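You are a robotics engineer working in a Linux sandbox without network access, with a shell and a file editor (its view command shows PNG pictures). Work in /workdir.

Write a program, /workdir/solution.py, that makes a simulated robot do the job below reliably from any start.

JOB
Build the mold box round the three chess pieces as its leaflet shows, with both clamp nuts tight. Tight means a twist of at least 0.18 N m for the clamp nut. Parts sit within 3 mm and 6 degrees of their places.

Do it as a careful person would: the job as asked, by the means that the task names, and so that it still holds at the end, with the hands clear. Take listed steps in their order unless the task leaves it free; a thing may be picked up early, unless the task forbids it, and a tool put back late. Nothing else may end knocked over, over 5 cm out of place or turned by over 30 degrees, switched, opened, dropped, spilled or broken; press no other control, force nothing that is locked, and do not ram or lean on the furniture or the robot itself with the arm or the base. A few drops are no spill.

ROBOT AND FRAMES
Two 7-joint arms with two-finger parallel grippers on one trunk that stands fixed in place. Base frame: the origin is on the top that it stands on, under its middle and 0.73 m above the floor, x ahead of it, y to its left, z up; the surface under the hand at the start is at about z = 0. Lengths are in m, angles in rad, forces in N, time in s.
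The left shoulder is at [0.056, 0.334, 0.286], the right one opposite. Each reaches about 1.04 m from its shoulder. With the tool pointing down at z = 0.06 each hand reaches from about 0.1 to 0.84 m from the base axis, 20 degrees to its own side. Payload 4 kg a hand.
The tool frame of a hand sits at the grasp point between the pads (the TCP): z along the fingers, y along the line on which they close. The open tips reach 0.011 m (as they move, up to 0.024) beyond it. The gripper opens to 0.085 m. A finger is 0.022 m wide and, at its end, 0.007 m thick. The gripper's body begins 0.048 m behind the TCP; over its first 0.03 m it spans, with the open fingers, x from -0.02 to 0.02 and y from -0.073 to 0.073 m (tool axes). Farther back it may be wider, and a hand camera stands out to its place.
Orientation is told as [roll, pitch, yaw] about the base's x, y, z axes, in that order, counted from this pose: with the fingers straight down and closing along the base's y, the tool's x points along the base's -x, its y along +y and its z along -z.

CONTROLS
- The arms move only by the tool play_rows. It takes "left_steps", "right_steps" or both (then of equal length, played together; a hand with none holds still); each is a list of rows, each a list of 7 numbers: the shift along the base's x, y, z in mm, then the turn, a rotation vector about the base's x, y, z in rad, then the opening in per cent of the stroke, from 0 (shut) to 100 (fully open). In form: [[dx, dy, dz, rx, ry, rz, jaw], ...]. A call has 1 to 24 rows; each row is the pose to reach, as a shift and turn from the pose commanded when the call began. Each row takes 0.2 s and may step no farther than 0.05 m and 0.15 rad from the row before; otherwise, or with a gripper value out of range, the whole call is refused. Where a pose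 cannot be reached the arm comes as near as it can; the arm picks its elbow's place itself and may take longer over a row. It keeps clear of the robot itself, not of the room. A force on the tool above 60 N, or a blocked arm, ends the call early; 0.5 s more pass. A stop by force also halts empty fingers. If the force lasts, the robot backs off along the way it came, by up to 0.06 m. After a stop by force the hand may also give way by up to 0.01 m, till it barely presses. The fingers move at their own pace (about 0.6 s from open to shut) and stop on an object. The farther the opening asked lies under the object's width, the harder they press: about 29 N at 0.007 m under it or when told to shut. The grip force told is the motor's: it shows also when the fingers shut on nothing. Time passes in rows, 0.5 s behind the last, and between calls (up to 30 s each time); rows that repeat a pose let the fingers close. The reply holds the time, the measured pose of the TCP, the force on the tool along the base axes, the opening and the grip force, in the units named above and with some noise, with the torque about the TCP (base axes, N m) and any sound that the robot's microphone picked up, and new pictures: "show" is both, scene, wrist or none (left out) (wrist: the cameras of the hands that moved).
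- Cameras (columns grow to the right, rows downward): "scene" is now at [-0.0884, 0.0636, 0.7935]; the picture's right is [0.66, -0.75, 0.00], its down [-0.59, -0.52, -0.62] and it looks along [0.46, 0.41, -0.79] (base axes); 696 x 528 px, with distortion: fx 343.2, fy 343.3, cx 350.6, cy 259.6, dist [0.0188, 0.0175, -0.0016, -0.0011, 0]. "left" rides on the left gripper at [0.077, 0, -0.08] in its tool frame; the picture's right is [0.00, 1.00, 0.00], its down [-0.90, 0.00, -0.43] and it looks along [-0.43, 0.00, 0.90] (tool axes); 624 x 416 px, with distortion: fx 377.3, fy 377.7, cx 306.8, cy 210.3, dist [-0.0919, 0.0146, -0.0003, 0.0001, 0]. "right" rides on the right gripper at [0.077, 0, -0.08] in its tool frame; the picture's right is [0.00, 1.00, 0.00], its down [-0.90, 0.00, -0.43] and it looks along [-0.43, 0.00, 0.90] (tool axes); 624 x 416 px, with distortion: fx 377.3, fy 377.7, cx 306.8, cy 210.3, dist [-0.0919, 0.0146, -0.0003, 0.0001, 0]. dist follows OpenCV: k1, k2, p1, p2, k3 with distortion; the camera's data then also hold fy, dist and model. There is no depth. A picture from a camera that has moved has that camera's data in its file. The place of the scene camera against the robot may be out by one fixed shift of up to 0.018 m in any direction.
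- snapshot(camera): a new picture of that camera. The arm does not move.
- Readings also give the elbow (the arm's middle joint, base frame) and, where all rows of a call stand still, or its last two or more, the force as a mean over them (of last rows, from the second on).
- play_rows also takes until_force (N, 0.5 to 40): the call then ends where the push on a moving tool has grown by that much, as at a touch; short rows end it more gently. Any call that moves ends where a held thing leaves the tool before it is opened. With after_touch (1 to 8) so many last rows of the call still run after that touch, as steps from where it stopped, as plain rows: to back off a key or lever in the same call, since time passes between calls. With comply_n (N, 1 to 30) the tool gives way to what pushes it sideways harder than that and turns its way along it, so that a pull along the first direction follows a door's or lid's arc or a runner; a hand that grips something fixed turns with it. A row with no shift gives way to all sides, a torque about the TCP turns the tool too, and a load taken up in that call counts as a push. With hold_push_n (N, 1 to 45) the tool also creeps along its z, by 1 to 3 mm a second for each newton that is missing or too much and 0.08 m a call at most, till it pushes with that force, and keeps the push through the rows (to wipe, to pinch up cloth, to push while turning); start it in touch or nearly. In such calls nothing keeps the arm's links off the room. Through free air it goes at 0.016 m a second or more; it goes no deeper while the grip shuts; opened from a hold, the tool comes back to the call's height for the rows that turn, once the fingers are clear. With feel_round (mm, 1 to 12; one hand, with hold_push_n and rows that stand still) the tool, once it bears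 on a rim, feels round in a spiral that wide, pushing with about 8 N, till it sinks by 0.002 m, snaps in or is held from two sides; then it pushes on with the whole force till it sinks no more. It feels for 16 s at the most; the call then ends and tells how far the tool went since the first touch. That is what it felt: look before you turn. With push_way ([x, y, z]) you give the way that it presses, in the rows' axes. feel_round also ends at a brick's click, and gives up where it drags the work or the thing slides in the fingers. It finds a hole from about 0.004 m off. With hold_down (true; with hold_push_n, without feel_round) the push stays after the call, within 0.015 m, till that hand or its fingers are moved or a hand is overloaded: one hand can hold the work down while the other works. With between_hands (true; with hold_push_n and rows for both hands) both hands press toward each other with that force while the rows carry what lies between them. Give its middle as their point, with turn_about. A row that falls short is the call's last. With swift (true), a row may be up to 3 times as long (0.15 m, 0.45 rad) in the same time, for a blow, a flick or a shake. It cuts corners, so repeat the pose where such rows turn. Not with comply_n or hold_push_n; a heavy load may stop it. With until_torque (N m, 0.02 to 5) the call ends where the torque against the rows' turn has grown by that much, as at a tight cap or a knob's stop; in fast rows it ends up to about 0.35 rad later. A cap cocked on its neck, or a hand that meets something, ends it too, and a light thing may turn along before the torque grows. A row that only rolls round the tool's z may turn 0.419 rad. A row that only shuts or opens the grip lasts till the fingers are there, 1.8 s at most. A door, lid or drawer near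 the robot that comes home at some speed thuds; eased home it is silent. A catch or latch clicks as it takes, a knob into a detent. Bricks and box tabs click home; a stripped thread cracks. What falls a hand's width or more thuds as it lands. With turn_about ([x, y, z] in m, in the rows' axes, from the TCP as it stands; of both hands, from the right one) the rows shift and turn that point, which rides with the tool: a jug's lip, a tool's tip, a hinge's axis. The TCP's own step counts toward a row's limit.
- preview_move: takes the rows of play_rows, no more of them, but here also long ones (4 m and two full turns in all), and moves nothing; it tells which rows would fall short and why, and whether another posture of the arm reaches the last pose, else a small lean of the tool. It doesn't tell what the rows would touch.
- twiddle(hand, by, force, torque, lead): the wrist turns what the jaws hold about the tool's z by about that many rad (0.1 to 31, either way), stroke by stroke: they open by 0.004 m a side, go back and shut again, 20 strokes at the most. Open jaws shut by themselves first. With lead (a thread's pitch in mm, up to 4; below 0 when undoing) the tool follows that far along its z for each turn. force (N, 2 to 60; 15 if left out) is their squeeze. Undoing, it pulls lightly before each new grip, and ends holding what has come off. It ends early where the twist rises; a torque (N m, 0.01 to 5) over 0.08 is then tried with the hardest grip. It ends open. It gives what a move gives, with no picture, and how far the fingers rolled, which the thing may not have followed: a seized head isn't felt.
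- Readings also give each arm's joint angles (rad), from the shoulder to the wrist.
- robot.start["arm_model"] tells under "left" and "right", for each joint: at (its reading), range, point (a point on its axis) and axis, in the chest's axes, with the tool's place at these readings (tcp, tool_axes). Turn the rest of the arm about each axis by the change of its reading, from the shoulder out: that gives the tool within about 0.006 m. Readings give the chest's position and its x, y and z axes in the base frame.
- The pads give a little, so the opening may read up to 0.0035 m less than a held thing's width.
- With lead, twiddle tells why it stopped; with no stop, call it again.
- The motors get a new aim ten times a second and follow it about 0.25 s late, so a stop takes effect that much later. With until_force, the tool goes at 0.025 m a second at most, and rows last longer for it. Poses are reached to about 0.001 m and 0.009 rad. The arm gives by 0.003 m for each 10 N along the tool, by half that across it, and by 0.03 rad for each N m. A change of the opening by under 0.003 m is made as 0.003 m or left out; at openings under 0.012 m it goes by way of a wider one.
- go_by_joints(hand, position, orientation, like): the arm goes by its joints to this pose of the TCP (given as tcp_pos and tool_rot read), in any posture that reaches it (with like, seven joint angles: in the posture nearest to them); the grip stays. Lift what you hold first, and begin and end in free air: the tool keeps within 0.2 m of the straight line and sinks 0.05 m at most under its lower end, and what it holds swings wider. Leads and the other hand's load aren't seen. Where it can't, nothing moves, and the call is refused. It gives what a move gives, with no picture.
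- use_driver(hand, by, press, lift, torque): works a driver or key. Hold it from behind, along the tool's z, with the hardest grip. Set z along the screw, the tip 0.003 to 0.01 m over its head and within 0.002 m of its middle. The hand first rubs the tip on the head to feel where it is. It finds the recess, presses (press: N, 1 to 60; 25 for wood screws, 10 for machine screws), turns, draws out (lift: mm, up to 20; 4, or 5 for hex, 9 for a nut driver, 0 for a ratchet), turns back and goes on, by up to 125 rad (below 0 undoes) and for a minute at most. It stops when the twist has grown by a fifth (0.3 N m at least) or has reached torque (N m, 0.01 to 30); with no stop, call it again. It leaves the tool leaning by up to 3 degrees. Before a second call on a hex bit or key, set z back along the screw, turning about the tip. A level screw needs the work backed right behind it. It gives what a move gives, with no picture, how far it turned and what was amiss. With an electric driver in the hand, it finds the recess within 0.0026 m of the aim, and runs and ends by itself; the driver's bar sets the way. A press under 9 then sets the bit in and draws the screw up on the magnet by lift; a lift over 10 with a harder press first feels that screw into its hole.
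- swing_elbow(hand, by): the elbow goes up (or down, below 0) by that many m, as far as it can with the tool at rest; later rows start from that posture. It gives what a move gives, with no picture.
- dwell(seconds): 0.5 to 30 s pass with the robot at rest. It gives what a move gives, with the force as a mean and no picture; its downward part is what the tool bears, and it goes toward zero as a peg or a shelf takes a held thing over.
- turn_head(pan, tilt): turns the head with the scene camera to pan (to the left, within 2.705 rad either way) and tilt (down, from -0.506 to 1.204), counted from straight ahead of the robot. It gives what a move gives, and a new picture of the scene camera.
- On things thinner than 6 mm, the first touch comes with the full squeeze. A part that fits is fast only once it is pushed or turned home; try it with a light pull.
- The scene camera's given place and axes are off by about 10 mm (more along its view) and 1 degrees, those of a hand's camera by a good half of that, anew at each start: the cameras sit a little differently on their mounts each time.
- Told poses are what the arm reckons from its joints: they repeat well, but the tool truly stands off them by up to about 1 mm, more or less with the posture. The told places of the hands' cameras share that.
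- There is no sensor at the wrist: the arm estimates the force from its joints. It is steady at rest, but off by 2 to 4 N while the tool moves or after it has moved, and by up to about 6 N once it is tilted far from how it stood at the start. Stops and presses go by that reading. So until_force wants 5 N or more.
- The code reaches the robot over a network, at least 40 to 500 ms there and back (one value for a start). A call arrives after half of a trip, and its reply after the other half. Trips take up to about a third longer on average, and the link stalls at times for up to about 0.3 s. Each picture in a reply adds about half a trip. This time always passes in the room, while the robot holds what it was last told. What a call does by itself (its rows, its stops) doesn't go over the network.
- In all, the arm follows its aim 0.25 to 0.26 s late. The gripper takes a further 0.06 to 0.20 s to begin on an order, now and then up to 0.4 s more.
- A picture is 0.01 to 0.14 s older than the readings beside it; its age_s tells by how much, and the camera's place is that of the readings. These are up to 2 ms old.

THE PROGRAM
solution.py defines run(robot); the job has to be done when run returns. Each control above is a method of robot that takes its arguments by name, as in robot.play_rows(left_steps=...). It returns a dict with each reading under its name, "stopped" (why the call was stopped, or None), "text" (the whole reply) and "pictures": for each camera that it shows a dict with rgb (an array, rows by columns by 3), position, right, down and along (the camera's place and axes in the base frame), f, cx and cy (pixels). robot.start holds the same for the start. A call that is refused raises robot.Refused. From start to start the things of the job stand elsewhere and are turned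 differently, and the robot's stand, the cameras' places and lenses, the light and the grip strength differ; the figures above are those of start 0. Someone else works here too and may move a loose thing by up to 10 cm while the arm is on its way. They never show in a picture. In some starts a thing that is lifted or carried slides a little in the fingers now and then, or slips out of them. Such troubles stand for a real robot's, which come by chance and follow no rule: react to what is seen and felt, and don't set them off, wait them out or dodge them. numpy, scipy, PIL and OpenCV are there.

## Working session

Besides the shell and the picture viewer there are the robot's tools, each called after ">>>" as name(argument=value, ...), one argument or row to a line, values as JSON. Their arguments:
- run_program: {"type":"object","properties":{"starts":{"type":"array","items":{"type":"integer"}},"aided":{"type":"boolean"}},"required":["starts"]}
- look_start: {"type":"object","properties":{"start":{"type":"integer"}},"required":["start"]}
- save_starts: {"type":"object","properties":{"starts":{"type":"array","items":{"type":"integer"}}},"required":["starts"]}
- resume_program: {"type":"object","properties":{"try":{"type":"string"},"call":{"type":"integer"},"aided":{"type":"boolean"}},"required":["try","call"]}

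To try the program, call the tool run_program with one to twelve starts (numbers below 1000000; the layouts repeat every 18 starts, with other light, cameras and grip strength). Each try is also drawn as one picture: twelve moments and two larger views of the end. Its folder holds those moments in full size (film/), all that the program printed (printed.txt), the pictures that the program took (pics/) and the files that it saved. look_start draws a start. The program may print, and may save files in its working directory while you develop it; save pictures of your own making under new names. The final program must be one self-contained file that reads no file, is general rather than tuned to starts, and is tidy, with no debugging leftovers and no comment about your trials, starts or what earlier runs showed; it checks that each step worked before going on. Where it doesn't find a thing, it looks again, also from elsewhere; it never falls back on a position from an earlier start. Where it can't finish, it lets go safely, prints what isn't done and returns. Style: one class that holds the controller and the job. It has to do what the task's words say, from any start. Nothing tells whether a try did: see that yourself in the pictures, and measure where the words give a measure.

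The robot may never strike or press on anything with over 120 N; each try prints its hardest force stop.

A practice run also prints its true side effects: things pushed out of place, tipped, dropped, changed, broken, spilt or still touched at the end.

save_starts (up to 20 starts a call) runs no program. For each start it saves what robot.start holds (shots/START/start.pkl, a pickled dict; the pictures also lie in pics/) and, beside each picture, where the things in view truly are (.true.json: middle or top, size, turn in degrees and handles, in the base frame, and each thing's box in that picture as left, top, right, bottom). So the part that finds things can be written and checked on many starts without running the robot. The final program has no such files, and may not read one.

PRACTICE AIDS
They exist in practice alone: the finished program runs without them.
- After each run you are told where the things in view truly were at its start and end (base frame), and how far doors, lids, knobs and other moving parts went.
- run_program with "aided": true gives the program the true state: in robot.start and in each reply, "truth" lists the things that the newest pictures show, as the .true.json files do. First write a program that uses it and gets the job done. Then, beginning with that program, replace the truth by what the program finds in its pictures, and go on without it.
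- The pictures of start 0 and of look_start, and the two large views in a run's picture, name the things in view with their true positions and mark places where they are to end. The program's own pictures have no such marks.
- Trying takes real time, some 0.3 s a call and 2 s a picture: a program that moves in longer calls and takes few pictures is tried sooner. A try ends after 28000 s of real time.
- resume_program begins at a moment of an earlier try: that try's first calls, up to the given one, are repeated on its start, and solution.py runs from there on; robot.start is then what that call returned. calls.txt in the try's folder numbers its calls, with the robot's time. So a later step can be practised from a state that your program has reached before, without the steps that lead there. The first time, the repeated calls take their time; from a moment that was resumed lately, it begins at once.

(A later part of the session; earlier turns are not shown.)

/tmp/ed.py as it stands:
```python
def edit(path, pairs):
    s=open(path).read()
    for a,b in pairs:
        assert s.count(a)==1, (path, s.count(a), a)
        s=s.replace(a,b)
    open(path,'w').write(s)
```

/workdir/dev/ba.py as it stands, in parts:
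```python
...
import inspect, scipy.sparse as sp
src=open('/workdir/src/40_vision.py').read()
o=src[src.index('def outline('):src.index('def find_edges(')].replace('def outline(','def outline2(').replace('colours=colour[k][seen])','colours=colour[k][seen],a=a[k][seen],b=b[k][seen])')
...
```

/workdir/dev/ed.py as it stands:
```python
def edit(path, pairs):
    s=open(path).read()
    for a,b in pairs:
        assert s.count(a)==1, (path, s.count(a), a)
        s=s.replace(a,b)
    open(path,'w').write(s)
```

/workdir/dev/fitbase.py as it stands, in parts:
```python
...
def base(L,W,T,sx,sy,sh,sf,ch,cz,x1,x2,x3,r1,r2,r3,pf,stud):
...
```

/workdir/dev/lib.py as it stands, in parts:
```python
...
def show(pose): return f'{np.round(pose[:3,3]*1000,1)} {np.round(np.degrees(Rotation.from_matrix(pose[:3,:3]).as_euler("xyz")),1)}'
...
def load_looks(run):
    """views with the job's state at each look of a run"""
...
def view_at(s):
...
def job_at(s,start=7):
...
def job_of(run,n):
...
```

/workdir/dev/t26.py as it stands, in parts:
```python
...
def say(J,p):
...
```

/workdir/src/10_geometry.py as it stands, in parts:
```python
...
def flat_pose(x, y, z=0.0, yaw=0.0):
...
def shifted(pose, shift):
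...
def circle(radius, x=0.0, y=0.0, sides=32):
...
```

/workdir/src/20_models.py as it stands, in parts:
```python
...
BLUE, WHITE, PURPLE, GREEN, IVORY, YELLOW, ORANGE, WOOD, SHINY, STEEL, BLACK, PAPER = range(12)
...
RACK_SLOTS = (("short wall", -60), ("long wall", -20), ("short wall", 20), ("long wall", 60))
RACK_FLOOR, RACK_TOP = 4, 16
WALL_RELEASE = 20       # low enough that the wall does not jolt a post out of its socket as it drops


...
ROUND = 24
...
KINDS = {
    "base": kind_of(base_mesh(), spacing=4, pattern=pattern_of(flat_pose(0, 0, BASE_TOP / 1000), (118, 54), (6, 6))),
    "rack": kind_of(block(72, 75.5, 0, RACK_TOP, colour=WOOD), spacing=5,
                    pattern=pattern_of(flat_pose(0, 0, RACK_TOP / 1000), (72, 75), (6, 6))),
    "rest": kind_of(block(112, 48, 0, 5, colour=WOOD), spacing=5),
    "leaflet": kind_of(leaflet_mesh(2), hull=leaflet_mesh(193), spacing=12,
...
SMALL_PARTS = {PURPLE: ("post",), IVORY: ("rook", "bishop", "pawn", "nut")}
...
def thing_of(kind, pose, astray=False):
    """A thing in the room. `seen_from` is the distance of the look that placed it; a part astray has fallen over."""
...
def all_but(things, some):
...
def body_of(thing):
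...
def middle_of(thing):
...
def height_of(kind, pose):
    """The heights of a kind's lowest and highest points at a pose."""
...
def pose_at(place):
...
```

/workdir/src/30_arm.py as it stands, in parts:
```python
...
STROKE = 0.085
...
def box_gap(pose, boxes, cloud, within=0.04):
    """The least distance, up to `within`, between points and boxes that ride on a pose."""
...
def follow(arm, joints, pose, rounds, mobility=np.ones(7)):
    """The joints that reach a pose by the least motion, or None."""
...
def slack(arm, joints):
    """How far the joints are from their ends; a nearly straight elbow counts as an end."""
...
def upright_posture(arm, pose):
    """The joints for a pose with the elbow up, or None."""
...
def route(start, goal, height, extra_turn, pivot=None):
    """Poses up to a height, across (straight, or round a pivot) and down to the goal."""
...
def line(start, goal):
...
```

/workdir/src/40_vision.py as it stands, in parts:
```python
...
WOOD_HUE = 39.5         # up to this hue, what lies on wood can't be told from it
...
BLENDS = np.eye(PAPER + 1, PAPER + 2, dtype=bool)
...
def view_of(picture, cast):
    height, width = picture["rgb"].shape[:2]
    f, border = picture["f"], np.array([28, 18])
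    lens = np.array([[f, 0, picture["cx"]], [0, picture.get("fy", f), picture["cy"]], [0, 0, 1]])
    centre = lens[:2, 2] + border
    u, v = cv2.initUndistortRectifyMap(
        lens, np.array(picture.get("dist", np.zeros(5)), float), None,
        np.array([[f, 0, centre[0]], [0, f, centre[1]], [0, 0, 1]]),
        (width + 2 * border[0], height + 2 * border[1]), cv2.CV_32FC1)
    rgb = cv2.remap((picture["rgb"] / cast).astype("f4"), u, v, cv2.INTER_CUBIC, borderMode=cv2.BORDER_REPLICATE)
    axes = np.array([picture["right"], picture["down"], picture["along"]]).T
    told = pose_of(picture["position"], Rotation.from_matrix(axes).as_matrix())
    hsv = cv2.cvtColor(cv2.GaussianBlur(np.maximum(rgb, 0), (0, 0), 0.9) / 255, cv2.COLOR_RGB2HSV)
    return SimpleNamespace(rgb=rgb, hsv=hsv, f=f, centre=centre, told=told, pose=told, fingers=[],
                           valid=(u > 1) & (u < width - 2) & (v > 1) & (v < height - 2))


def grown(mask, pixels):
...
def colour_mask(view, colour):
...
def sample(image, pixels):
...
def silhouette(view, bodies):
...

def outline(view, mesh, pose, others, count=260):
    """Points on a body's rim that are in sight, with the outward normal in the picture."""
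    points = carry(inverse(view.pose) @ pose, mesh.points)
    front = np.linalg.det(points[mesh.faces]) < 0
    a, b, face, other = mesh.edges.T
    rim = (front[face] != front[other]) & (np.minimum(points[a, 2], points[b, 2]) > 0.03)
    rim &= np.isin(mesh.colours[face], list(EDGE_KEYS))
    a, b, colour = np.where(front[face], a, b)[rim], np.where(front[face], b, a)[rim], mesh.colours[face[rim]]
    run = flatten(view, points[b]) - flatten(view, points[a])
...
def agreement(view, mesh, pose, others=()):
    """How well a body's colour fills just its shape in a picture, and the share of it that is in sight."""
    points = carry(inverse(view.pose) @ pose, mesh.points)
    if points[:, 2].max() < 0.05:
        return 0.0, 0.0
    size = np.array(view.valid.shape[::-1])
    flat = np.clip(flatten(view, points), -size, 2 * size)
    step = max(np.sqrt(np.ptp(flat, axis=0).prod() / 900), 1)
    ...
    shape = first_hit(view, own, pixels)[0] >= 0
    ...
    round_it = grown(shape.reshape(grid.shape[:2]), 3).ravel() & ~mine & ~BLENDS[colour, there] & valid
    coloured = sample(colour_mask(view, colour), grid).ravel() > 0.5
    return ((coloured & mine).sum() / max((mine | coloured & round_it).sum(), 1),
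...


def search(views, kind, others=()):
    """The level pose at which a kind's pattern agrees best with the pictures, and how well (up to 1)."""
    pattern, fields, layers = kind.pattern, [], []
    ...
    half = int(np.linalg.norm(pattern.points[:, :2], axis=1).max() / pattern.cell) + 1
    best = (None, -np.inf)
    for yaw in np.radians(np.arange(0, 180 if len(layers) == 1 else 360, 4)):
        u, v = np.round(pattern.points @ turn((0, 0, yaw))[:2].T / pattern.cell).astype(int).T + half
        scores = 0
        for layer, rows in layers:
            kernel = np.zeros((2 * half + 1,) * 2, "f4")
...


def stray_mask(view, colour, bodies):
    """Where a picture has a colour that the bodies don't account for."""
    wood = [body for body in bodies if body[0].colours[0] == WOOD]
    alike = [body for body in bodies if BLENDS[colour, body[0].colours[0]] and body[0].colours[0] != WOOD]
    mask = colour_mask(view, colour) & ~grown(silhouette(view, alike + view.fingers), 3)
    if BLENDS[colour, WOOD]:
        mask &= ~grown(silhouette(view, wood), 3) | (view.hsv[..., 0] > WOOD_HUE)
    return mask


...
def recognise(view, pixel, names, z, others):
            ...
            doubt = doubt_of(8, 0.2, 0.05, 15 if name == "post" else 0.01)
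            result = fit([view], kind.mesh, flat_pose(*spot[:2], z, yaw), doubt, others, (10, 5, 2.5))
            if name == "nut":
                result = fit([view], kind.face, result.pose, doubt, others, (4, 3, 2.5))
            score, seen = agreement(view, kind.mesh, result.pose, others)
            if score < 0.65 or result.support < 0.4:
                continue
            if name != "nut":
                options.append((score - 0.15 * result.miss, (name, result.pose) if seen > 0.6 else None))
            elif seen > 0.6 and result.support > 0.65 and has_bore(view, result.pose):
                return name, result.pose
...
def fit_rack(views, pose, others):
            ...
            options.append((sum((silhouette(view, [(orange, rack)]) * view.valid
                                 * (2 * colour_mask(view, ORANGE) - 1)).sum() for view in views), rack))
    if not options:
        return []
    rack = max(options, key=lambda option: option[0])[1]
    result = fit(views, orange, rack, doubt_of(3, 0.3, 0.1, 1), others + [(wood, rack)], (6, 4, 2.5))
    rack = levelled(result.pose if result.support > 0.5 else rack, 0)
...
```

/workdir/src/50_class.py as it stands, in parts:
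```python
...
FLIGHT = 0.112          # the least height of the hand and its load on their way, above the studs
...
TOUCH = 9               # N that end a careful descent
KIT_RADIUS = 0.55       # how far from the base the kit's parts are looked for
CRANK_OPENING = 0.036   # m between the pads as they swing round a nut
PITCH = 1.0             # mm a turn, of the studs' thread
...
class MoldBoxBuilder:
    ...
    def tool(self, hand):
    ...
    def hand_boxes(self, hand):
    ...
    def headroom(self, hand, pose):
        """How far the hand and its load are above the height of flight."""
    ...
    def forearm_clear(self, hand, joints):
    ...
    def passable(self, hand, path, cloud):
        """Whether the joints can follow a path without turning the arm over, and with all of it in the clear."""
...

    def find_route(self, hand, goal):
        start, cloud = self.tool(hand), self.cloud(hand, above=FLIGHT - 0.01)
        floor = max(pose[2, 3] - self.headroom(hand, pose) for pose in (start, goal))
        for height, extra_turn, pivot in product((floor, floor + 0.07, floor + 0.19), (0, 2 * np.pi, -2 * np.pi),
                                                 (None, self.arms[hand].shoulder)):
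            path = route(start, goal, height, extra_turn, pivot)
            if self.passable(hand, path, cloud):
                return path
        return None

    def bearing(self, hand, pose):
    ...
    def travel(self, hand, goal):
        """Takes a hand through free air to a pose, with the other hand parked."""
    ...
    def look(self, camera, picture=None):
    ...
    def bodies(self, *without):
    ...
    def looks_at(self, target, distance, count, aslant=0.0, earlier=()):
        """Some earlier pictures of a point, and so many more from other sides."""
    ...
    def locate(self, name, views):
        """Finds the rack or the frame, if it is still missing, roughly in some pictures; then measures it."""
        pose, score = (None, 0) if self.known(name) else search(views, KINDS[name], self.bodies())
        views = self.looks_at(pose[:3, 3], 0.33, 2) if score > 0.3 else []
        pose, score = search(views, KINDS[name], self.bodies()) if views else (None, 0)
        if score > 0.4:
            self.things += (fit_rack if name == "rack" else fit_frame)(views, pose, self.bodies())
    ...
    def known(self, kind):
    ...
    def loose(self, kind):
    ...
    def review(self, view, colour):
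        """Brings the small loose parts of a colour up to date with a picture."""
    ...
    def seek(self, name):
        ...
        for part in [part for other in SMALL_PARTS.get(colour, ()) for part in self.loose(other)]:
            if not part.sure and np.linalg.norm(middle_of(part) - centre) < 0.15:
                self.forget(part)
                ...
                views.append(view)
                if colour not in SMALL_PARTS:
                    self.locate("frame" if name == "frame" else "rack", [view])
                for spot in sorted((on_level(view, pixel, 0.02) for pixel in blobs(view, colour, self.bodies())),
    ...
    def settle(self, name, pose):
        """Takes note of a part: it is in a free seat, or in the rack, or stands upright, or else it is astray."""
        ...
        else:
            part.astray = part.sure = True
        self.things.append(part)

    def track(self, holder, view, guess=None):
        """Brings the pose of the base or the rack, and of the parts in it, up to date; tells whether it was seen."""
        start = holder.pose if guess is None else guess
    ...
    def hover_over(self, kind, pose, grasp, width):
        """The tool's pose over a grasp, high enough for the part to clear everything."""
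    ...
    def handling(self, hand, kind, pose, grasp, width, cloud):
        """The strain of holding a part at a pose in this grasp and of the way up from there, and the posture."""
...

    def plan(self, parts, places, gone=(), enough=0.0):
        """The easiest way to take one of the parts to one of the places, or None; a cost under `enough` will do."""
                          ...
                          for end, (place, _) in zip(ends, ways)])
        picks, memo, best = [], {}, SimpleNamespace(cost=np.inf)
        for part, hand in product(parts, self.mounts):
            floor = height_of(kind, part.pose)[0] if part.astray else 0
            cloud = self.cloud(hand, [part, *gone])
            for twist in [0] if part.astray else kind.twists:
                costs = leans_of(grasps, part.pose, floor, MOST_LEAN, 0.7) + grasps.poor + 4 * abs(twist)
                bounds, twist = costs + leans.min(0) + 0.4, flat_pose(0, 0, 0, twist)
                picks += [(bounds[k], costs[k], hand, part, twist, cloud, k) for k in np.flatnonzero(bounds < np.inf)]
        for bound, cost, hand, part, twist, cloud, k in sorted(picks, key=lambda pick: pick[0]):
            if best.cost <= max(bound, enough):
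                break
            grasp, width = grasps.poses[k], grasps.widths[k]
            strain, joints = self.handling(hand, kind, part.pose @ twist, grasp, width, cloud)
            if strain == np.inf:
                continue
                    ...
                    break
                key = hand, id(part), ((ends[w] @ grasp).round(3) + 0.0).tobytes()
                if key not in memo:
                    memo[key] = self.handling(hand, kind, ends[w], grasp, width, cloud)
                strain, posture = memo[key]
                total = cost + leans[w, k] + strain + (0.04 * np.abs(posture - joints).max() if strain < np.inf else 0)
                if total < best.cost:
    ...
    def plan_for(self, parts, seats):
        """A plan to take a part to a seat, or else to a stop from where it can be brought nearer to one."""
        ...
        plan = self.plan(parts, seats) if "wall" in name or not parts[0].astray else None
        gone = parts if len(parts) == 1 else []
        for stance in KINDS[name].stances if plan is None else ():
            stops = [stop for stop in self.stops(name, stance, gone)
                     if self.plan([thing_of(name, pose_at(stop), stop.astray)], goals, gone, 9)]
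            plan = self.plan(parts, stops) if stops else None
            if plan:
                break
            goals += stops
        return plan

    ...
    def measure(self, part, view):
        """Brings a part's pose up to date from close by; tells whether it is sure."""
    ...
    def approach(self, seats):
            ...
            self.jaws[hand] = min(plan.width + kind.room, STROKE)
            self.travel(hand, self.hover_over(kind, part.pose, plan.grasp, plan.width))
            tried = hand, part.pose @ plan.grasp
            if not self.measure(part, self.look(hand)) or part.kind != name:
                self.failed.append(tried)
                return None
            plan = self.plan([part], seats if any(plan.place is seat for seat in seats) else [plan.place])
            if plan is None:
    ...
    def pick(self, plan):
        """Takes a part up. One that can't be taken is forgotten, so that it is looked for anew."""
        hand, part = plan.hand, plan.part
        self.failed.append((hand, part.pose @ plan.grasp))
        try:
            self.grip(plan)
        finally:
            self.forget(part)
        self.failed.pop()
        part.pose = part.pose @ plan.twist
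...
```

```bash
cd /workdir; g(){ echo "== $1"; grep -m$5 -B$3 -A$4 "$2" runs/026_start$1/printed.txt | grep -v "unwind\|  sits.*None\|  track.*True" | cut -c1-180; }; g 38 "TROUBLE.*slipped" 6 22 2;  g 51 "TROUBLE.*slipped" 7 36 1
```

```text
== 38
[209 t496 c47 w537] measure short wall True [374.6 384.6   4. ] [ 0.   0.  -0.1] err [-0.4 -0.4  0. ] yaw -0 tilt 0
[209 t496 c48 w537] approached short wall [0.375 0.385] 1.59 left lean 0/0 w5 -> base [ 0.393 -0.012  0.016] tilt 0
[212 t501 c48 w542]   shows short wall True [0. 0. 0.] err [-0.4 -0.4  0. ] yaw -0 tilt 0
[214 t505 c48 w545]   forget short wall [0.375 0.385 0.004]
[215 t505 c48 w547]    stopped play_rows stopped in row 6 (left hand): the held thing left the tool; the commanded pose is now the measured one [0.3749, 0.3838, 0.123] [-0.3, -1.3,
[215 t507 c48 w547] TROUBLE RuntimeError('the short wall slipped out of the fingers')
the short wall slipped out of the fingers
[218 t512 c48 w552] travel left [0.345 0.03  0.201] [ 0.    0.31 -2.6 ] J [ 1.06  0.36  0.03  1.83  0.36  0.98 -1.78]
[219 t512 c48 w553] inspected
[220 t516 c48 w556] travel left [0.382 0.335 0.281] [ 0.    0.31 -1.42] J [ 0.61  0.14  0.42  1.85  0.24  1.27 -2.  ]
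[222 t519 c48 w559] travel left [0.395 0.411 0.155] [ 0.   -0.29 -2.21] J [-0.26  0.46  0.17  1.86 -0.25  1.11 -0.37]
[224 t523 c48 w563] travel left [0.402 0.366 0.155] [ 0.   -0.3   2.51] J [-0.06  0.46 -0.14  1.86  0.24  1.09  0.42]
[226 t527 c49 w566] travel left [0.368 0.353 0.155] [-0.   -0.29  1.33] J [-0.09  0.26 -0.36  2.22  0.56  0.78  1.13]
[227 t527 c49 w568] SETTLE short wall [375.6 384.5   3.8] [ -0.5  -0.1 180. ]  err [-0.4 -0.4  0. ] yaw -0 tilt 0
[227 t527 c49 w568] examined ['short wall'] [0.376 0.385 0.02 ]
[227 t527 c49 w568] sought short wall
[227 t527 c50 w568] plan short wall [0.376 0.385] 1.62 left lean 0/0 w5 -> base [ 0.393 -0.012  0.016] tilt 0
[228 t533 c50 w572] travel left [0.376 0.385 0.172] [0.   0.   3.14] J [-0.21  0.22 -0.05  2.11  0.02  0.82  0.16]
[229 t533 c51 w574] measure short wall True [375.4 384.6   4. ] [ 0.   0.  -0.1] err [-0.6 -0.4  0. ] yaw -0 tilt 0
[229 t533 c51 w574] approached short wall [0.375 0.385] 1.58 left lean 0/0 w5 -> base [ 0.393 -0.012  0.016] tilt 0
[232 t538 c51 w579]   shows short wall True [0. 0. 0.] err [-0.6 -0.4  0. ] yaw -0 tilt 0
[234 t542 c51 w582]   forget short wall [0.375 0.385 0.004]
[235 t545 c51 w586] picked short wall width 0.0047 grip [-0.1  0.  60. ] [179.9  -0.2   0.1]
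[236 t549 c51 w591] travel left [ 0.393 -0.012  0.172] [-0.    0.   -3.04] J [ 0.66  0.54 -0.21  1.6   0.13  1.01 -1.01]
[237 t549 c51 w592]   grip [-0.1  0.8 59.9] [-179.8   -0.3    0.1] 0.92 126 0.41 w 0.0047 err [ 0.1 -0.7  0. ] yaw -0 tilt 0
--
[392 t884 c79 w982] measure long wall True [373.6 344.4   4. ] [ 0.   0.  -0.2] err [-1.4 -0.6  0. ] yaw -0 tilt 0
[392 t884 c79 w982] approached long wall [0.374 0.344] 0.89 left lean 0/0 w5 -> base [0.422 0.059 0.016] tilt 0
[395 t889 c79 w986]   shows long wall True [0. 0. 0.] err [-1.4 -0.6  0. ] yaw -0 tilt 0
[397 t893 c79 w990]   forget long wall [0.374 0.344 0.004]
[398 t893 c79 w993]    SOUND None 0, 0.0, 1.0]] | head pan, tilt: [0.175, 1.002] | heard: thud | stopped in row 11 (left hand): the held thing left the tool; the commanded pose is 
[398 t893 c79 w993]    stopped play_rows stopped in row 11 (left hand): the held thing left the tool; the commanded pose is now the measured one [0.3734, 0.3446, 0.1723] [2.4, -1.5
[398 t896 c79 w993] TROUBLE RuntimeError('the long wall slipped out of the fingers')
the long wall slipped out of the fingers
[400 t902 c79 w997] travel left [0.416 0.096 0.201] [-0.    0.3   0.94] J [ 0.19  0.45 -0.25  1.7  -0.21  1.08  1.89]
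[401 t902 c79 w998] inspected
[402 t905 c79 w1000] travel left [0.385 0.393 0.281] [0.   0.3  1.33] J [-0.43  0.22 -0.01  1.75 -0.25  1.38  2.31]
[404 t909 c80 w1003] travel left [0.413 0.316 0.181] [ 0.   -0.3   2.51] J [0.18 0.45 0.03 1.77 0.13 1.2  0.42]
[406 t913 c80 w1006] travel left [0.403 0.385 0.181] [ 0.   -0.29 -2.21] J [-0.03  0.43  0.39  1.83 -0.33  1.19 -0.36]
[409 t920 c80 w1011] travel left [0.362 0.297 0.181] [-0.   -0.29  1.33] J [ 0.24  0.21 -0.2   2.15  0.43  0.89  1.09]
[410 t920 c81 w1013] SETTLE long wall [373.5 345.2   3.8] [ 0.3  0.2 -0.1]  err [-0.5 -0.6  0. ] yaw -0 tilt 0
[410 t920 c81 w1013] examined ['long wall'] [0.374 0.345 0.02 ]
[410 t920 c81 w1013] sought long wall
[410 t920 c81 w1013] plan long wall [0.373 0.344] 0.93 left lean 0/0 w5 -> base [0.422 0.059 0.016] tilt 0
[411 t925 c81 w1016] travel left [0.373 0.344 0.172] [0.   0.   3.14] J [ 0.06  0.2   0.13  2.13 -0.04  0.81  0.09]
[412 t925 c81 w1018] measure long wall True [372.8 344.9   4. ] [ 0.   0.  -0.2] err [-1.2 -0.1  0. ] yaw -0 tilt 0
[412 t925 c81 w1018] approached long wall [0.373 0.345] 0.89 left lean 0/0 w5 -> base [0.422 0.059 0.016] tilt 0
[415 t930 c81 w1022]   shows long wall True [0. 0. 0.] err [-1.2 -0.1  0. ] yaw -0 tilt 0
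[417 t934 c81 w1024]   forget long wall [0.373 0.345 0.004]
[418 t937 c81 w1028] picked long wall width 0.0047 grip [-0.3  0.4 60.3] [179.8   0.1  -0.1]
[419 t940 c82 w1033] travel left [0.422 0.059 0.172] [-0.   -0.    1.66] J [ 0.46  0.5  -0.27  1.69  0.16  0.98  0.69]
[420 t940 c82 w1033]   grip [ 1.   1.  60.3] [179.8   0.   -0. ] 0.96 230 0.28 w 0.0047 err [-0.7 -0.5  3.8] yaw 0 tilt 0
== 51
[ 99 t240 c26 w254] plan pawn [0.235 0.01 ] 0.80 left lean 0/0 w18 -> base [ 0.392 -0.07   0.011] tilt 0
[100 t245 c26 w258] travel left [0.235 0.01  0.156] [ 0.   -0.   -1.83] J [ 1.33  0.34  0.33  2.01 -0.15  0.82 -2.22]
[101 t245 c27 w259] measure pawn True [233.8  12.1  -0.4] [-0.  0. -0.] err [-0.2  0.1 -0.2] yaw 138 tilt 0
[101 t245 c28 w260] approached pawn [0.234 0.012] 0.79 left lean 0/0 w18 -> base [ 0.392 -0.07   0.011] tilt 0
[104 t252 c28 w267]   shows pawn True [ 0.1 -0.1  0.4] err [-0.1  0.1  0.2] yaw 138 tilt 0
[106 t256 c28 w270]   forget pawn [0.234 0.012 0.   ]
[107 t256 c28 w272]    stopped play_rows stopped in row 6 (left hand): the held thing left the tool; the commanded pose is now the measured one [0.234, 0.012, 0.1004] [-0.5, -1.0, 
[107 t258 c28 w272] TROUBLE RuntimeError('the pawn slipped out of the fingers')
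the pawn slipped out of the fingers
[110 t264 c28 w277] travel left [ 0.382 -0.077  0.201] [ 0.    0.3  -2.99] J [ 1.18  0.52  0.17  1.58  0.24  0.95 -1.31]
[111 t264 c28 w278] inspected
[112 t267 c28 w281] travel left [0.185 0.005 0.281] [ 0.    0.3  -2.99] J [ 1.53  0.12  0.07  1.87  0.32  1.18 -1.74]
[114 t270 c28 w284] travel left [0.208 0.019 0.155] [ 0.   -0.3   2.51] J [ 0.98  0.48 -0.06  1.83 -0.1   1.11 -0.35]
[116 t273 c29 w287] travel left [0.174 0.006 0.155] [-0.   -0.29  1.33] J [ 1.13  0.49 -0.31  1.83  0.28  1.13  0.24]
[118 t278 c29 w292] travel left [0.21  0.054 0.155] [ 0.   -0.29 -2.6 ] J [ 0.89  0.28  0.14  2.15 -0.44  0.84 -0.98]
[119 t278 c30 w294] SETTLE pawn [195.5  31.1  14.6] [ 100.7   -9.6 -118.1] astray err [-0.   0.8  0.6] yaw -6 tilt 100
[119 t278 c30 w294] examined ['pawn'] [0.182 0.038 0.02 ]
[119 t278 c30 w294] sought pawn
[119 t278 c38 w303] plan NONE
[119 t278 c38 w303]   forget pawn [0.196 0.031 0.015]
[119 t278 c38 w303] TROUBLE RuntimeError('there is no way to take the pawn')
there is no way to take the pawn
[120 t291 c38 w312] travel left [ 0.382 -0.058  0.201] [0.   0.31 2.9 ] J [ 1.14  0.42  0.19  1.75  0.18  0.75 -0.85]
[121 t291 c38 w313] inspected
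[122 t296 c38 w317] travel left [0.218 0.066 0.281] [0.   0.31 0.54] J [ 0.41  0.09 -0.35  1.91 -0.28  1.24  1.94]
[124 t300 c38 w321] travel left [0.184 0.007 0.155] [-0.   -0.29  1.72] J [ 1.17  0.49 -0.11  1.8   0.1   1.15  0.09]
[126 t304 c39 w325] travel left [0.211 0.044 0.155] [ 0.   -0.29 -2.99] J [ 1.    0.36  0.2   2.04 -0.38  0.96 -0.71]
[132 t327 c39 w343] travel right [0.163 0.067 0.155] [-0.   -0.29 -1.03] J [ 1.33  0.58 -0.18  1.64  0.29  1.19  0.48]
[133 t327 c40 w346] SETTLE pawn [195.7  31.1  14.7] [-100.5    1.1   63.8] astray err [0.1 0.7 0.6] yaw 176 tilt 100
[133 t327 c40 w346] examined ['pawn'] [0.179 0.039 0.02 ]
[133 t327 c40 w346] sought pawn
[133 t327 c41 w347] plan pawn [0.196 0.031] 3.04 right lean 40/60 w18 -> table [0.456 0.186 0.   ] tilt 0
[134 t332 c41 w350] travel right [0.161 0.048 0.139] [-0.02 -0.71 -0.44] J [ 1.61  0.7  -0.19  1.72  0.67  1.31  0.54]
[135 t332 c41 w352]   shows pawn True [ 1.  -0.9 -0. ] err [ 1.1 -0.2  0.6] yaw 176 tilt 100
[135 t332 c42 w352] measure pawn True [196.7  30.2  14.7] [-100.5    1.1   63.9] err [ 1.1 -0.2  0.6] yaw 176 tilt 100
[135 t332 c42 w352] approached pawn [0.197 0.03 ] 3.01 right lean 40/60 w18 -> table [0.456 0.186 0.   ] tilt 0
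[138 t337 c42 w357]   shows pawn True [ 0.5 -0.2 -0. ] err [ 1.6 -0.3  0.6] yaw 176 tilt 100
[140 t341 c42 w360]   forget pawn [0.197 0.03  0.015]
[141 t344 c42 w364] picked pawn width 0.0179 grip [-21.3  -0.8  34.3] [120.1  -0.   90.3]
[144 t354 c42 w379] travel right [0.437 0.191 0.148] [0.01 1.05 2.89] J [ 1.5   1.04  0.27  1.23  0.91  1.17 -2.1 ]
[147 t362 c42 w388] delivered pawn table [455.8 186.5   0. ] [0. 0. 0.]
```

```bash
cd /workdir; g(){ echo "== $1"; grep -m$5 -B$3 -A$4 "$2" runs/026_start$1/printed.txt | grep -v "  sits.*None\|  track.*True" | cut -c1-200; }; g 44 "TROUBLE.*slipped" 6 24 1;  g 49 "TROUBLE.*no way" 12 12 1
```

```text
== 44
[301 t723 c67 w795] measure long wall True [373.9 324.5   4. ] [0.  0.  0.1] err [-1.1 -0.5  0. ] yaw 0 tilt 0
[301 t723 c67 w795] approached long wall [0.374 0.324] 0.89 left lean 0/0 w5 -> base [0.422 0.071 0.016] tilt 0
[304 t729 c67 w799]   shows long wall True [0. 0. 0.] err [-1.1 -0.5  0. ] yaw 0 tilt 0
[306 t734 c67 w803]   forget long wall [0.374 0.324 0.004]
[307 t734 c67 w805]    stopped play_rows stopped in row 6 (left hand): the held thing left the tool; the commanded pose is now the measured one [0.3734, 0.3246, 0.128] [-0.3, -1.4, -1.8] 0.0
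[307 t736 c67 w805] TROUBLE RuntimeError('the long wall slipped out of the fingers')
the long wall slipped out of the fingers
[310 t744 c67 w811] travel left [0.4   0.107 0.201] [0.   0.3  1.33] J [ 0.14  0.34 -0.27  1.88 -0.27  0.9   1.58]
[311 t744 c67 w813] inspected
[312 t748 c67 w815] travel left [0.385 0.373 0.281] [0.   0.3  1.33] J [-0.42  0.2  -0.07  1.77 -0.24  1.35  2.24]
[314 t751 c67 w818] travel left [0.403 0.282 0.181] [ 0.   -0.29  2.11] J [0.44 0.4  0.18 1.86 0.15 1.11 0.69]
[317 t758 c67 w823] travel left [0.406 0.365 0.181] [ 0.   -0.29 -2.21] J [ 0.04  0.42  0.43  1.84 -0.35  1.19 -0.38]
[320 t764 c68 w827] travel left [0.351 0.367 0.181] [-0.   -0.29 -1.03] J [ 0.13  0.13  0.64  2.27 -0.52  0.83 -1.24]
[321 t764 c68 w829] SETTLE long wall [373.8 325.4   3. ] [0.6 0.1 0.3]  err [-0.2 -0.5  0. ] yaw 0 tilt 0
[321 t764 c68 w829] examined ['long wall'] [0.377 0.325 0.02 ]
[321 t764 c68 w829] sought long wall
[321 t764 c69 w829] plan long wall [0.374 0.244] 0.91 left lean 0/0 w5 -> base [0.422 0.071 0.016] tilt 0
[322 t770 c69 w834] travel left [0.374 0.244 0.172] [ 0.    0.   -3.14] J [ 0.4   0.22  0.16  2.1  -0.05  0.82 -0.21]
[323 t770 c69 w835] measure long wall True [373.9 244.1   4. ] [0.  0.  0.1] err [-1.1 -0.9  0. ] yaw 0 tilt 0
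[323 t770 c69 w835] approached long wall [0.374 0.244] 0.88 left lean 0/0 w5 -> base [0.422 0.071 0.016] tilt 0
[326 t777 c69 w840]   shows long wall True [0. 0. 0.] err [-1.1 -0.9  0. ] yaw 0 tilt 0
[328 t782 c69 w844]   forget long wall [0.374 0.244 0.004]
[329 t785 c69 w848] picked long wall width 0.0048 grip [-0.9  0.  59.9] [179.9  -0.3   0.1]
[330 t788 c69 w852] travel left [0.422 0.07  0.172] [-0.    0.01  1.92] J [ 0.52  0.47 -0.14  1.72  0.07  0.95  0.55]
[331 t788 c70 w853]   grip [ 1.1  0.9 60.6] [-180.    -0.3   -0.4] 0.79 252 0.64 w 0.0048 err [-0.5 -1.9 -1. ] yaw -0 tilt 0
[333 t791 c70 w856]   grip [ 0.8  0.4 60. ] [-179.8   -0.3    0. ] 0.98 253 0.22 w 0.0048 err [-0.6 -0.6  0. ] yaw 0 tilt 0
== 49
[210 t625 c87 w651]   grip [22.7 -0.4 68.3] [ 179.7  -29.9 -179.8] 0.97 153 0.26 w 0.02 err [ 1.   1.4 -0.2] yaw 1 tilt 0
[212 t630 c87 w659]   grip [21.4  0.  69.2] [ 179.8  -29.7 -179.8] 0.97 152 0.16 w 0.02 err [ 0.1  0.3 -0.7] yaw 0 tilt 0
[214 t634 c87 w665] inserted post base [-1.1, 1.4, 5.1]
[215 t636 c87 w667] delivered post base [342.8 430.3   8. ] [   0.     0.  -172.3]
[217 t638 c87 w670] filled [('corner post', array([-67.1,  35.9,  43. ]), 0, [0.008, 0.077]), ('corner post', array([ 68.4, -35.9,  43. ]), 0, [0.008, 0.077]), ('corner post', array([69.1, 35.6, 43. ]
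[217 t638 c92 w677] plan post [0.046 0.243] 7.30 right lean 50/50 w20 -> base [0.272 0.421 0.008] tilt 0
[219 t651 c92 w686] unwind left [-1.54 -0.1   0.08  1.59  0.01  1.65  0.01]
[220 t660 c92 w693] unwind right [ 1.16  0.2  -0.04  1.26  0.01  1.67  0.01]
[221 t661 c93 w694] unwind right [ 1.16  0.2  -0.04  1.26  0.01  1.67  0.  ]
[222 t663 c93 w696] unwind right [ 1.16  0.2  -0.04  1.26  0.01  1.67  0.  ]
[222 t663 c93 w696] TROUBLE RuntimeError('the right hand found no way')
the right hand found no way
[223 t666 c93 w699] travel right [0.305 0.311 0.201] [ 0.    0.31 -1.81] J [ 1.15  0.78 -0.06  1.09  0.    0.97  0.14]
[224 t666 c93 w700] inspected
[224 t666 c98 w705] plan post [0.046 0.243] 6.94 right lean 50/50 w20 -> base [0.272 0.421 0.008] tilt 0
[226 t677 c98 w712] unwind right [ 1.12  0.21 -0.09  1.26  0.01  1.67  0.  ]
[227 t679 c98 w714] unwind right [ 1.12  0.21 -0.09  1.26  0.01  1.67  0.  ]
[228 t680 c99 w715] unwind right [ 1.12  0.21 -0.09  1.26  0.01  1.67  0.  ]
[228 t680 c99 w715] TROUBLE RuntimeError('the right hand found no way')
the right hand found no way
[229 t684 c99 w718] travel right [0.305 0.31  0.201] [ 0.    0.31 -1.81] J [ 1.16  0.78 -0.06  1.09  0.    0.98  0.13]
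```

```bash
cd /workdir/dev; cat > t42.py <<'EOF'
from lib import *
ims=[]
for run in ('026_start39','026_start44','026_start49','026_start37','026_start41','026_start43','026_start38','026_start40','026_start36','026_start51'):
    L=load_looks(run); st=int(run.split('start')[1]); W=[];I=[];share=[]
    for s in L:
        if s['camera']=='scene' or not any(t['kind']=='rest' for t in s['things']) or s['n']>330: continue
        J=job_at(s,st); v=view_at(s); B=J.bodies()
        wood=[b for b in B if b[0].colours[0]==WOOD]; rest=[b for b in B if b[0].colours[0]!=WOOD]
        m=~grown(~silhouette(v,wood),3)&~grown(silhouette(v,rest+v.fingers),3)&colour_mask(v,IVORY)
        raw=(v.rgb*s['cast']).max(2)
        W.append(np.c_[v.hsv[m],raw[m]][::3])
        iv=[body_of(t) for t in J.things if t.kind in ('rook','bishop','pawn') and any(q.part is t for q in J.seats)]
        if iv:
            m=~grown(~silhouette(v,iv),2)&~grown(silhouette(v,[b for b in B if b[0].colours[0] not in (IVORY,BLUE)]+v.fingers),3)&colour_mask(v,IVORY); I.append(np.c_[v.hsv[m],raw[m]][::3])
        o=[body_of(t) for t in J.things if 'wall' in t.kind]
        if len(o)==4 and s['n']<70:
            sil=silhouette(v,o)&v.valid&~silhouette(v,v.fingers)
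            if sil.sum()>3000: share.append(colour_mask(v,ORANGE)[sil].mean())
    W=np.vstack(W); I=np.vstack(I+[np.zeros((1,4))]); hot=W[:,0]>WOOD_HUE
    print(run,'wood>hue',hot.mean().round(3),'of which clipped',(W[hot,3]>246).mean().round(2),'| ivory>hue',(I[:,0]>WOOD_HUE).mean().round(2),'clipped',(I[:,3]>246).mean().round(2),'| orange',np.round(share,2)[:6])
EOF
python3 t42.py
```

```text
026_start39 wood>hue 0.078 of which clipped 0.55 | ivory>hue 0.87 clipped 0.04 | orange []
026_start44 wood>hue 0.036 of which clipped 0.0 | ivory>hue 0.82 clipped 0.0 | orange [0.79 0.82]
026_start49 wood>hue 0.051 of which clipped 0.05 | ivory>hue 0.94 clipped 0.0 | orange [0.64]
026_start37 wood>hue 0.042 of which clipped 0.0 | ivory>hue 0.81 clipped 0.0 | orange []
026_start41 wood>hue 0.211 of which clipped 0.95 | ivory>hue 0.82 clipped 0.04 | orange [0.77 0.88]
026_start43 wood>hue 0.035 of which clipped 0.02 | ivory>hue 0.8 clipped 0.0 | orange [0.79 0.86 0.59 0.59 0.64]
026_start38 wood>hue 0.025 of which clipped 0.0 | ivory>hue 0.76 clipped 0.0 | orange [0.87]
026_start40 wood>hue 0.057 of which clipped 0.77 | ivory>hue 0.77 clipped 0.02 | orange []
026_start36 wood>hue 0.008 of which clipped 0.23 | ivory>hue 0.82 clipped 0.0 | orange [0.89]
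026_start51 wood>hue 0.01 of which clipped 0.02 | ivory>hue 0.87 clipped 0.0 | orange [0.59 0.78]
```

```bash
cd /workdir/dev; cat > t43.py <<'EOF'
from lib import *
from t26 import say
J=job_of('026_start49',217)
J.active='right'; J.parked['left']=job_of('026_start49',224).parked['left']; J.readings=job_of('026_start49',224).readings
part=J.loose('post')[0]; seats=[s for s in J.seats if s.kind=='post' and not s.part]
p=J.plan_for([part],seats); print(say(J,p))
def why(J,hand,goal):
    start, cloud = J.tool(hand), J.cloud(hand, above=FLIGHT - 0.01)
    floor = max(pose[2, 3] - J.headroom(hand, pose) for pose in (start, goal))
    for height, extra_turn, pivot in product((floor, floor + 0.07, floor + 0.19), (0, 2 * np.pi, -2 * np.pi),(None, J.arms[hand].shoulder)):
        path = route(start, goal, height, extra_turn, pivot)
        arm, joints, boxes = J.arms[hand], J.joints(hand), J.hand_boxes(hand); msg=''
        for i,pose in enumerate(path):
            prev=joints; joints = follow(arm, joints, pose, 6)
            if slack(arm,joints)<0.05 or abs(joints[2])>1.9 or not J.forearm_clear(hand,joints): msg=f'joint at {i}/{len(path)} {prev.round(2)}'; break
        gaps=np.array([box_gap(pose, boxes, cloud) for pose in path[::2]+path[-1:]])
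        print(round(height,3),round(extra_turn),pivot is None,msg,(gaps.min()*1000).round(),gaps.argmin(),len(gaps),(gaps[-1]*1000).round())
goal=J.hover_over(KINDS['post'],part.pose,p.grasp,p.width); print(show(goal),goal[:3,2],upright_posture(J.arms['right'],goal)); J.jaws['right']=0.038; why(J,'right',goal)
stops=J.stops('post',np.eye(3),[part]); q=J.plan([part],stops); print(say(J,q))
goal=J.hover_over(KINDS['post'],part.pose,q.grasp,q.width); print(show(goal),goal[:3,2],upright_posture(J.arms['right'],goal)); why(J,'right',goal)
EOF
python3 t43.py
```

```text
6.94 right lean 50/50 w20 -> base [0.272 0.421 0.008] tilt 0
[ 36.6 240.5 176.9] [179.9 -50.   17. ] [ 0.7329  0.2225 -0.6429] [ 2.0317  0.8349  0.      1.3932  0.9107  1.2736 -2.185 ]
0.137 0 True  -19.0 9 15 2.0
0.137 0 False  -20.0 9 15 2.0
0.137 6 True joint at 35/91 [ 1.05  1.23 -0.65  0.33  0.13  1.87  1.96] -44.0 32 47 2.0
0.137 6 False joint at 34/91 [ 1.07  1.22 -0.64  0.32  0.11  1.84  1.9 ] -44.0 37 47 2.0
0.137 -6 True joint at 34/125 [ 1.57  1.17  0.59  0.35 -0.11  1.83 -1.89] -38.0 15 64 2.0
0.137 -6 False joint at 33/125 [ 1.57  1.18  0.58  0.32 -0.1   1.83 -1.85] -39.0 14 64 2.0
0.207 0 True  -18.0 10 16 2.0
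0.207 0 False  -20.0 10 16 2.0
0.207 6 True joint at 34/93 [ 1.04  1.19 -0.64  0.36  0.1   1.85  1.9 ] -44.0 32 48 2.0
0.207 6 False joint at 33/93 [ 1.05  1.19 -0.63  0.36  0.09  1.82  1.84] -44.0 36 48 2.0
0.207 -6 True joint at 33/127 [ 1.59  1.13  0.58  0.41 -0.08  1.79 -1.82] -34.0 14 65 2.0
0.207 -6 False joint at 32/127 [ 1.59  1.14  0.57  0.39 -0.07  1.78 -1.78] -38.0 15 65 2.0
0.327 0 True  -21.0 13 26 2.0
0.327 0 False  -28.0 13 26 2.0
0.327 6 True joint at 37/113 [ 1.02  1.   -0.48  0.34 -0.07  1.85  1.51] -44.0 35 58 2.0
0.327 6 False joint at 36/113 [ 1.03  0.99 -0.47  0.34 -0.07  1.81  1.45] -44.0 42 58 2.0
0.327 -6 True joint at 37/147 [ 1.53  0.97  0.41  0.33  0.09  1.83 -1.45] -37.0 19 75 2.0
0.327 -6 False joint at 36/147 [ 1.53  0.98  0.39  0.31  0.09  1.82 -1.4 ] -38.0 18 75 2.0
3.21 right lean 30/30 w20 -> table [0.246 0.077 0.   ] tilt 0
[ 47.4 237.3 179.7] [180.   30.  -73.1] [-0.1455  0.4777 -0.8664] [ 1.4908  0.4685  0.      1.8486 -0.5211  0.3783 -2.3223]
0.137 0 True  -7.0 19 25 8.0
0.137 0 False  -11.0 17 25 8.0
0.137 6 True  -33.0 18 34 8.0
0.137 6 False  -41.0 19 34 8.0
0.137 -6 True joint at 56/152 [ 1.55  0.92  0.61  0.87 -0.47  1.47 -2.99] -43.0 46 77 8.0
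0.137 -6 False joint at 55/152 [ 1.54  0.94  0.58  0.8  -0.46  1.5  -2.97] -44.0 51 77 8.0
0.207 0 True  -9.0 19 26 8.0
0.207 0 False  -12.0 15 26 8.0
0.207 6 True  -34.0 18 35 8.0
0.207 6 False  -44.0 19 35 8.0
0.207 -6 True joint at 56/154 [ 1.54  0.91  0.6   0.84 -0.46  1.5  -3.  ] -43.0 47 78 8.0
0.207 -6 False joint at 55/154 [ 1.53  0.93  0.56  0.77 -0.44  1.54 -2.98] -44.0 43 78 8.0
0.327 0 True  -12.0 22 36 8.0
0.327 0 False joint at 25/69 [ 1.36  0.92  0.1   0.33 -0.05  1.84 -0.75] -12.0 22 36 8.0
0.327 6 True joint at 70/87 [ 1.07  0.39 -0.69  1.51  0.34  0.87  2.95] -43.0 24 45 8.0
0.327 6 False joint at 27/87 [ 1.23  0.94 -0.19  0.31  0.07  1.83  0.9 ] -44.0 25 45 8.0
0.327 -6 True joint at 31/174 [ 1.37  0.93  0.22  0.35 -0.01  1.78 -1.05] -44.0 52 88 8.0
0.327 -6 False joint at 30/174 [ 1.37  0.93  0.21  0.34 -0.    1.77 -0.99] -45.0 55 88 8.0
```

```bash
cd /workdir; cp -r src src_v3; cat > /tmp/e3.py <<'EOF'
exec(open('/workdir/dev/ed.py').read())
edit('/workdir/src/40_vision.py',[
('''told=told, pose=told, fingers=[],
                           valid=''','''told=told, pose=told, fingers=[],
                           glare=(rgb * cast).max(2) > 246, valid='''),
('''def outline(view, mesh, pose, others, count=260):''','''def plain_mask(view, colour, bodies):
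    """Where a picture has a colour, but for what may be the wood among the bodies."""
    wood = [body for body in bodies if body[0].colours[0] == WOOD and BLENDS[colour, WOOD]]
    woody = grown(silhouette(view, wood), 3) & ((view.hsv[..., 0] < WOOD_HUE) | view.glare) if wood else False
    return colour_mask(view, colour) > woody


def outline(view, mesh, pose, others, count=260):'''),
('''    coloured = sample(colour_mask(view, colour), grid)''','''    coloured = sample(plain_mask(view, colour, others), grid)'''),
('''    wood = [body for body in bodies if body[0].colours[0] == WOOD]
    alike =''','''    alike ='''),
('''    mask = colour_mask(view, colour) & ~grown(silhouette(view, alike + view.fingers), 3)
    if BLENDS[colour, WOOD]:
        mask &= ~grown(silhouette(view, wood), 3) | (view.hsv[..., 0] > WOOD_HUE)
    return mask
''','''    return plain_mask(view, colour, bodies) & ~grown(silhouette(view, alike + view.fingers), 3)
'''),
('''def search(views, kind, others=()):
    """The level pose at which a kind's pattern agrees best with the pictures, and how well (up to 1)."""''',
'''def search(views, kind, others=(), near=None):
    """The level pose, near a point if given, at which a kind's pattern agrees best with the pictures, and how well."""'''),
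('''    best = (None, -np.inf)
    for yaw''','''    far = near is not None and np.hypot(xs - near[0], ys[:, None] - near[1]) > KIT_RADIUS
    best = (None, -np.inf)
    for yaw'''),
('''        scores = 0
        for layer''','''        scores = -1.0 * far
        for layer'''),
('''doubt, others, (10, 5, 2.5))
            if name == "nut":''','''doubt, others, (10, 5, 2.5, 2.5))
            if name == "nut":'''),
('''            if score < 0.65 or result.support < 0.4:
                continue
            if name != "nut":
                options.append((score - 0.15 * result.miss, (name, result.pose) if seen > 0.6 else None))
''','''            if score < 0.65:
                continue
            if name != "nut":
                plain = seen > 0.6 and result.support > 0.4
                options.append((score - 0.15 * min(result.miss, 2), (name, result.pose) if plain else None))
'''),
('''    if not options:
        return []
    rack = max(options, key=lambda option: option[0])[1]
''','''    excess, rack = max(options, key=lambda option: option[0], default=(0, None))
    if excess <= 0:
        return []
'''),
('''(2 * colour_mask(view, ORANGE) - 1)).sum()''','''(3 * colour_mask(view, ORANGE) - 1)).sum()'''),
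])
edit('/workdir/src/20_models.py',[
('''RACK_FLOOR, RACK_TOP = 4, 16
''','''RACK_FLOOR, RACK_TOP = 4, 16
KIT_RADIUS = 0.55       # m from the base within which the kit's parts are looked for
'''),
])
edit('/workdir/src/50_class.py',[
('''KIT_RADIUS = 0.55       # how far from the base the kit's parts are looked for
''','''AWKWARD = 4.5           # the cost of a plan above which a stop on the way is thought of
'''),
('''    def find_route(self, hand, goal):
        start, cloud = self.tool(hand), self.cloud(hand, above=FLIGHT - 0.01)
        floor = max(pose[2, 3] - self.headroom(hand, pose) for pose in (start, goal))
        for height, extra_turn, pivot in product((floor, floor + 0.07, floor + 0.19), (0, 2 * np.pi, -2 * np.pi),
                                                 (None, self.arms[hand].shoulder)):
            path = route(start, goal, height, extra_turn, pivot)
            if self.passable(hand, path, cloud):
                return path
        return None
''','''    def porch(self, hand, pose, cloud):
        """A pose beside a cramped one, turned alike, where the hand has more room."""
        options = [pose] + [shifted(pose, (*step, 0)) for step in circle(0.08, sides=12)]
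        cramped = box_gap(pose, self.hand_boxes(hand), cloud) < 0.03
        return min(options, key=lambda option: self.strain(hand, option, STROKE, cloud)[0]) if cramped else pose

    def find_route(self, hand, goal):
        start, cloud = self.tool(hand), self.cloud(hand, above=FLIGHT - 0.01)
        floor = max(pose[2, 3] - self.headroom(hand, pose) for pose in (start, goal))
        ends = [(start, goal), (self.porch(hand, start, cloud), self.porch(hand, goal, cloud))]
        for height, extra_turn, (first, last), pivot in product(
                (floor, floor + 0.07, floor + 0.19), (0, 2 * np.pi, -2 * np.pi), ends, (None, self.arms[hand].shoulder)):
            path = line(start, first)[:-1] + route(first, last, height, extra_turn, pivot) + line(last, goal)[1:]
            if self.passable(hand, path, cloud):
                return path
        return None
'''),
('''        pose, score = (None, 0) if self.known(name) else search(views, KINDS[name], self.bodies())
        views = self.looks_at(pose[:3, 3], 0.33, 2) if score > 0.3 else []
        pose, score = search(views, KINDS[name], self.bodies()) if views else (None, 0)
''','''        near = self.base.pose[:3, 3]
        pose, score = (None, 0) if self.known(name) else search(views, KINDS[name], self.bodies(), near)
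        views = self.looks_at(pose[:3, 3], 0.33, 2) if score > 0.3 else []
        pose, score = search(views, KINDS[name], self.bodies(), near) if views else (None, 0)
'''),
('''            if not part.sure and np.linalg.norm(middle_of(part) - centre) < 0.15:''',
 '''            if name in self.last_seen and not part.sure and np.linalg.norm(middle_of(part) - centre) < 0.15:'''),
('''                if colour not in SMALL_PARTS:
                    self.locate(''','''                if colour in SMALL_PARTS:
                    self.review(view, colour)
                else:
                    self.locate('''),
('''            part.astray = part.sure = True
        self.things.append(part)
''','''            part.astray = part.sure = True
            if len(kind.spins) == ROUND:
                part.pose = pose @ flat_pose(0, 0, 0, np.arctan2(pose[2, 1], pose[2, 0]))
        self.things.append(part)
'''),
('''    def plan(self, parts, places, gone=(), enough=0.0):''','''    def plan(self, parts, places, gone=(), enough=0.0, memo=None):'''),
('''        picks, memo, best = [], {}, SimpleNamespace(cost=np.inf)
        for part, hand in product(parts, self.mounts):
            floor = height_of(kind, part.pose)[0] if part.astray else 0
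            cloud = self.cloud(hand, [part, *gone])
''','''        picks, clouds, memo, best = [], {}, {} if memo is None else memo, SimpleNamespace(cost=np.inf)

        def arrival(hand, n, k, w):
            key = hand, n, ((ends[w] @ grasps.poses[k]).round(3) + 0.0).tobytes()
            if key not in memo:
                memo[key] = self.handling(hand, kind, ends[w], grasps.poses[k], grasps.widths[k], clouds[hand, n])
            return memo[key]

        for (n, part), hand in product(enumerate(parts), self.mounts):
            floor = height_of(kind, part.pose)[0] if part.astray else 0
            clouds[hand, n] = self.cloud(hand, [part, *gone])
'''),
('''(bounds[k], costs[k], hand, part, twist, cloud, k) for k''','''(bounds[k], costs[k], hand, n, twist, k) for k'''),
('''        for bound, cost, hand, part, twist, cloud, k in sorted(picks, key=lambda pick: pick[0]):
            if best.cost <= max(bound, enough):
                break
            grasp, width = grasps.poses[k], grasps.widths[k]
            strain, joints = self.handling(hand, kind, part.pose @ twist, grasp, width, cloud)
''','''        for bound, cost, hand, n, twist, k in sorted(picks, key=lambda pick: pick[0]):
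            if best.cost <= max(bound, enough):
                break
            part, grasp, width = parts[n], grasps.poses[k], grasps.widths[k]
            if enough and all(arrival(hand, n, k, w)[0] == np.inf for w in np.flatnonzero(leans[:, k] < np.inf)):
                continue
            strain, joints = self.handling(hand, kind, part.pose @ twist, grasp, width, clouds[hand, n])
'''),
('''                key = hand, id(part), ((ends[w] @ grasp).round(3) + 0.0).tobytes()
                if key not in memo:
                    memo[key] = self.handling(hand, kind, ends[w], grasp, width, cloud)
                strain, posture = memo[key]
''','''                strain, posture = arrival(hand, n, k, w)
'''),
('''        gone = parts if len(parts) == 1 else []
        for stance in KINDS[name].stances if plan is None else ():
            stops = [stop for stop in self.stops(name, stance, gone)
                     if self.plan([thing_of(name, pose_at(stop), stop.astray)], goals, gone, 9)]
            plan = self.plan(parts, stops) if stops else None
            if plan:
                break
            goals += stops
''','''        gone, memo = parts if len(parts) == 1 else [], {}
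        for stance in KINDS[name].stances if plan is None or plan.cost > AWKWARD else ():
            stops = [stop for stop in self.stops(name, stance, gone)
                     if self.plan([thing_of(name, pose_at(stop), stop.astray)], goals, gone, 9, memo)]
            detour = self.plan(parts, stops) if stops else None
            if detour:
                return detour if plan is None or detour.cost < plan.cost - 2 else plan
            goals += stops
'''),
('''            self.travel(hand, self.hover_over(kind, part.pose, plan.grasp, plan.width))
            tried = hand, part.pose @ plan.grasp
            if not self.measure(part, self.look(hand)) or part.kind != name:
                self.failed.append(tried)
                return None
''','''            self.failed.append((hand, part.pose @ plan.grasp))
            self.travel(hand, self.hover_over(kind, part.pose, plan.grasp, plan.width))
            if not self.measure(part, self.look(hand)) or part.kind != name:
                return None
            self.failed.pop()
'''),
])
EOF
python3 /tmp/e3.py; sed -n 1,60p src/10_geometry.py | grep -n "def circle" -A5; cd dev; cat > t43.py <<'EOF'
from lib import *
from t26 import say
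J=job_of('026_start49',217)
J.active='right'; J.parked['left']=job_of('026_start49',224).parked['left']; J.readings=job_of('026_start49',224).readings
part=J.loose('post')[0]; seats=[s for s in J.seats if s.kind=='post' and not s.part]
t=time.time(); p=J.plan_for([part],seats); print(say(J,p),time.time()-t)
goal=J.hover_over(KINDS['post'],part.pose,p.grasp,p.width); J.jaws['right']=0.038
t=time.time(); r=J.find_route('right',goal); print(r and len(r),time.time()-t)
for run,n in (('026_start44',398),('026_start51',119),('026_start36',247),('026_start40',321)):
    J=job_of(run,n); seats=[s for s in J.seats if not s.part]; seats=[s for s in seats if s.kind==seats[0].kind]
    part=[q for q in J.loose(seats[0].kind) if q.astray][0]; J.things=all_but(J.things,[part]); J.settle(part.kind,part.pose); part=J.things[-1]
    t=time.time(); p=J.plan_for([part],seats); print(run,show(part.pose),say(J,p),time.time()-t)
EOF
python3 t43.py
```

```text
3.21 right lean 30/30 w20 -> table [0.246 0.077 0.   ] tilt 0 9.04499864578247
55 0.12427902221679688
026_start44 [403.2 126.8  13.7] [ -2.6 -39.5 -64.4] NONE <<<<<< 15.171858310699463
026_start51 [195.5  31.1  14.6] [180.  -79.4 153.7] 3.47 right lean 41/60 w18 -> table [0.456 0.186 0.   ] tilt 0 0.8707103729248047
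026_start36 [265.6 508.2  21. ] [-84.9   0.6 -90.5] NONE <<<<<< 4.299703359603882
026_start40 [301.1 497.   25.3] [-81.7   4.4 101.4] NONE <<<<<< 5.646407842636108
```

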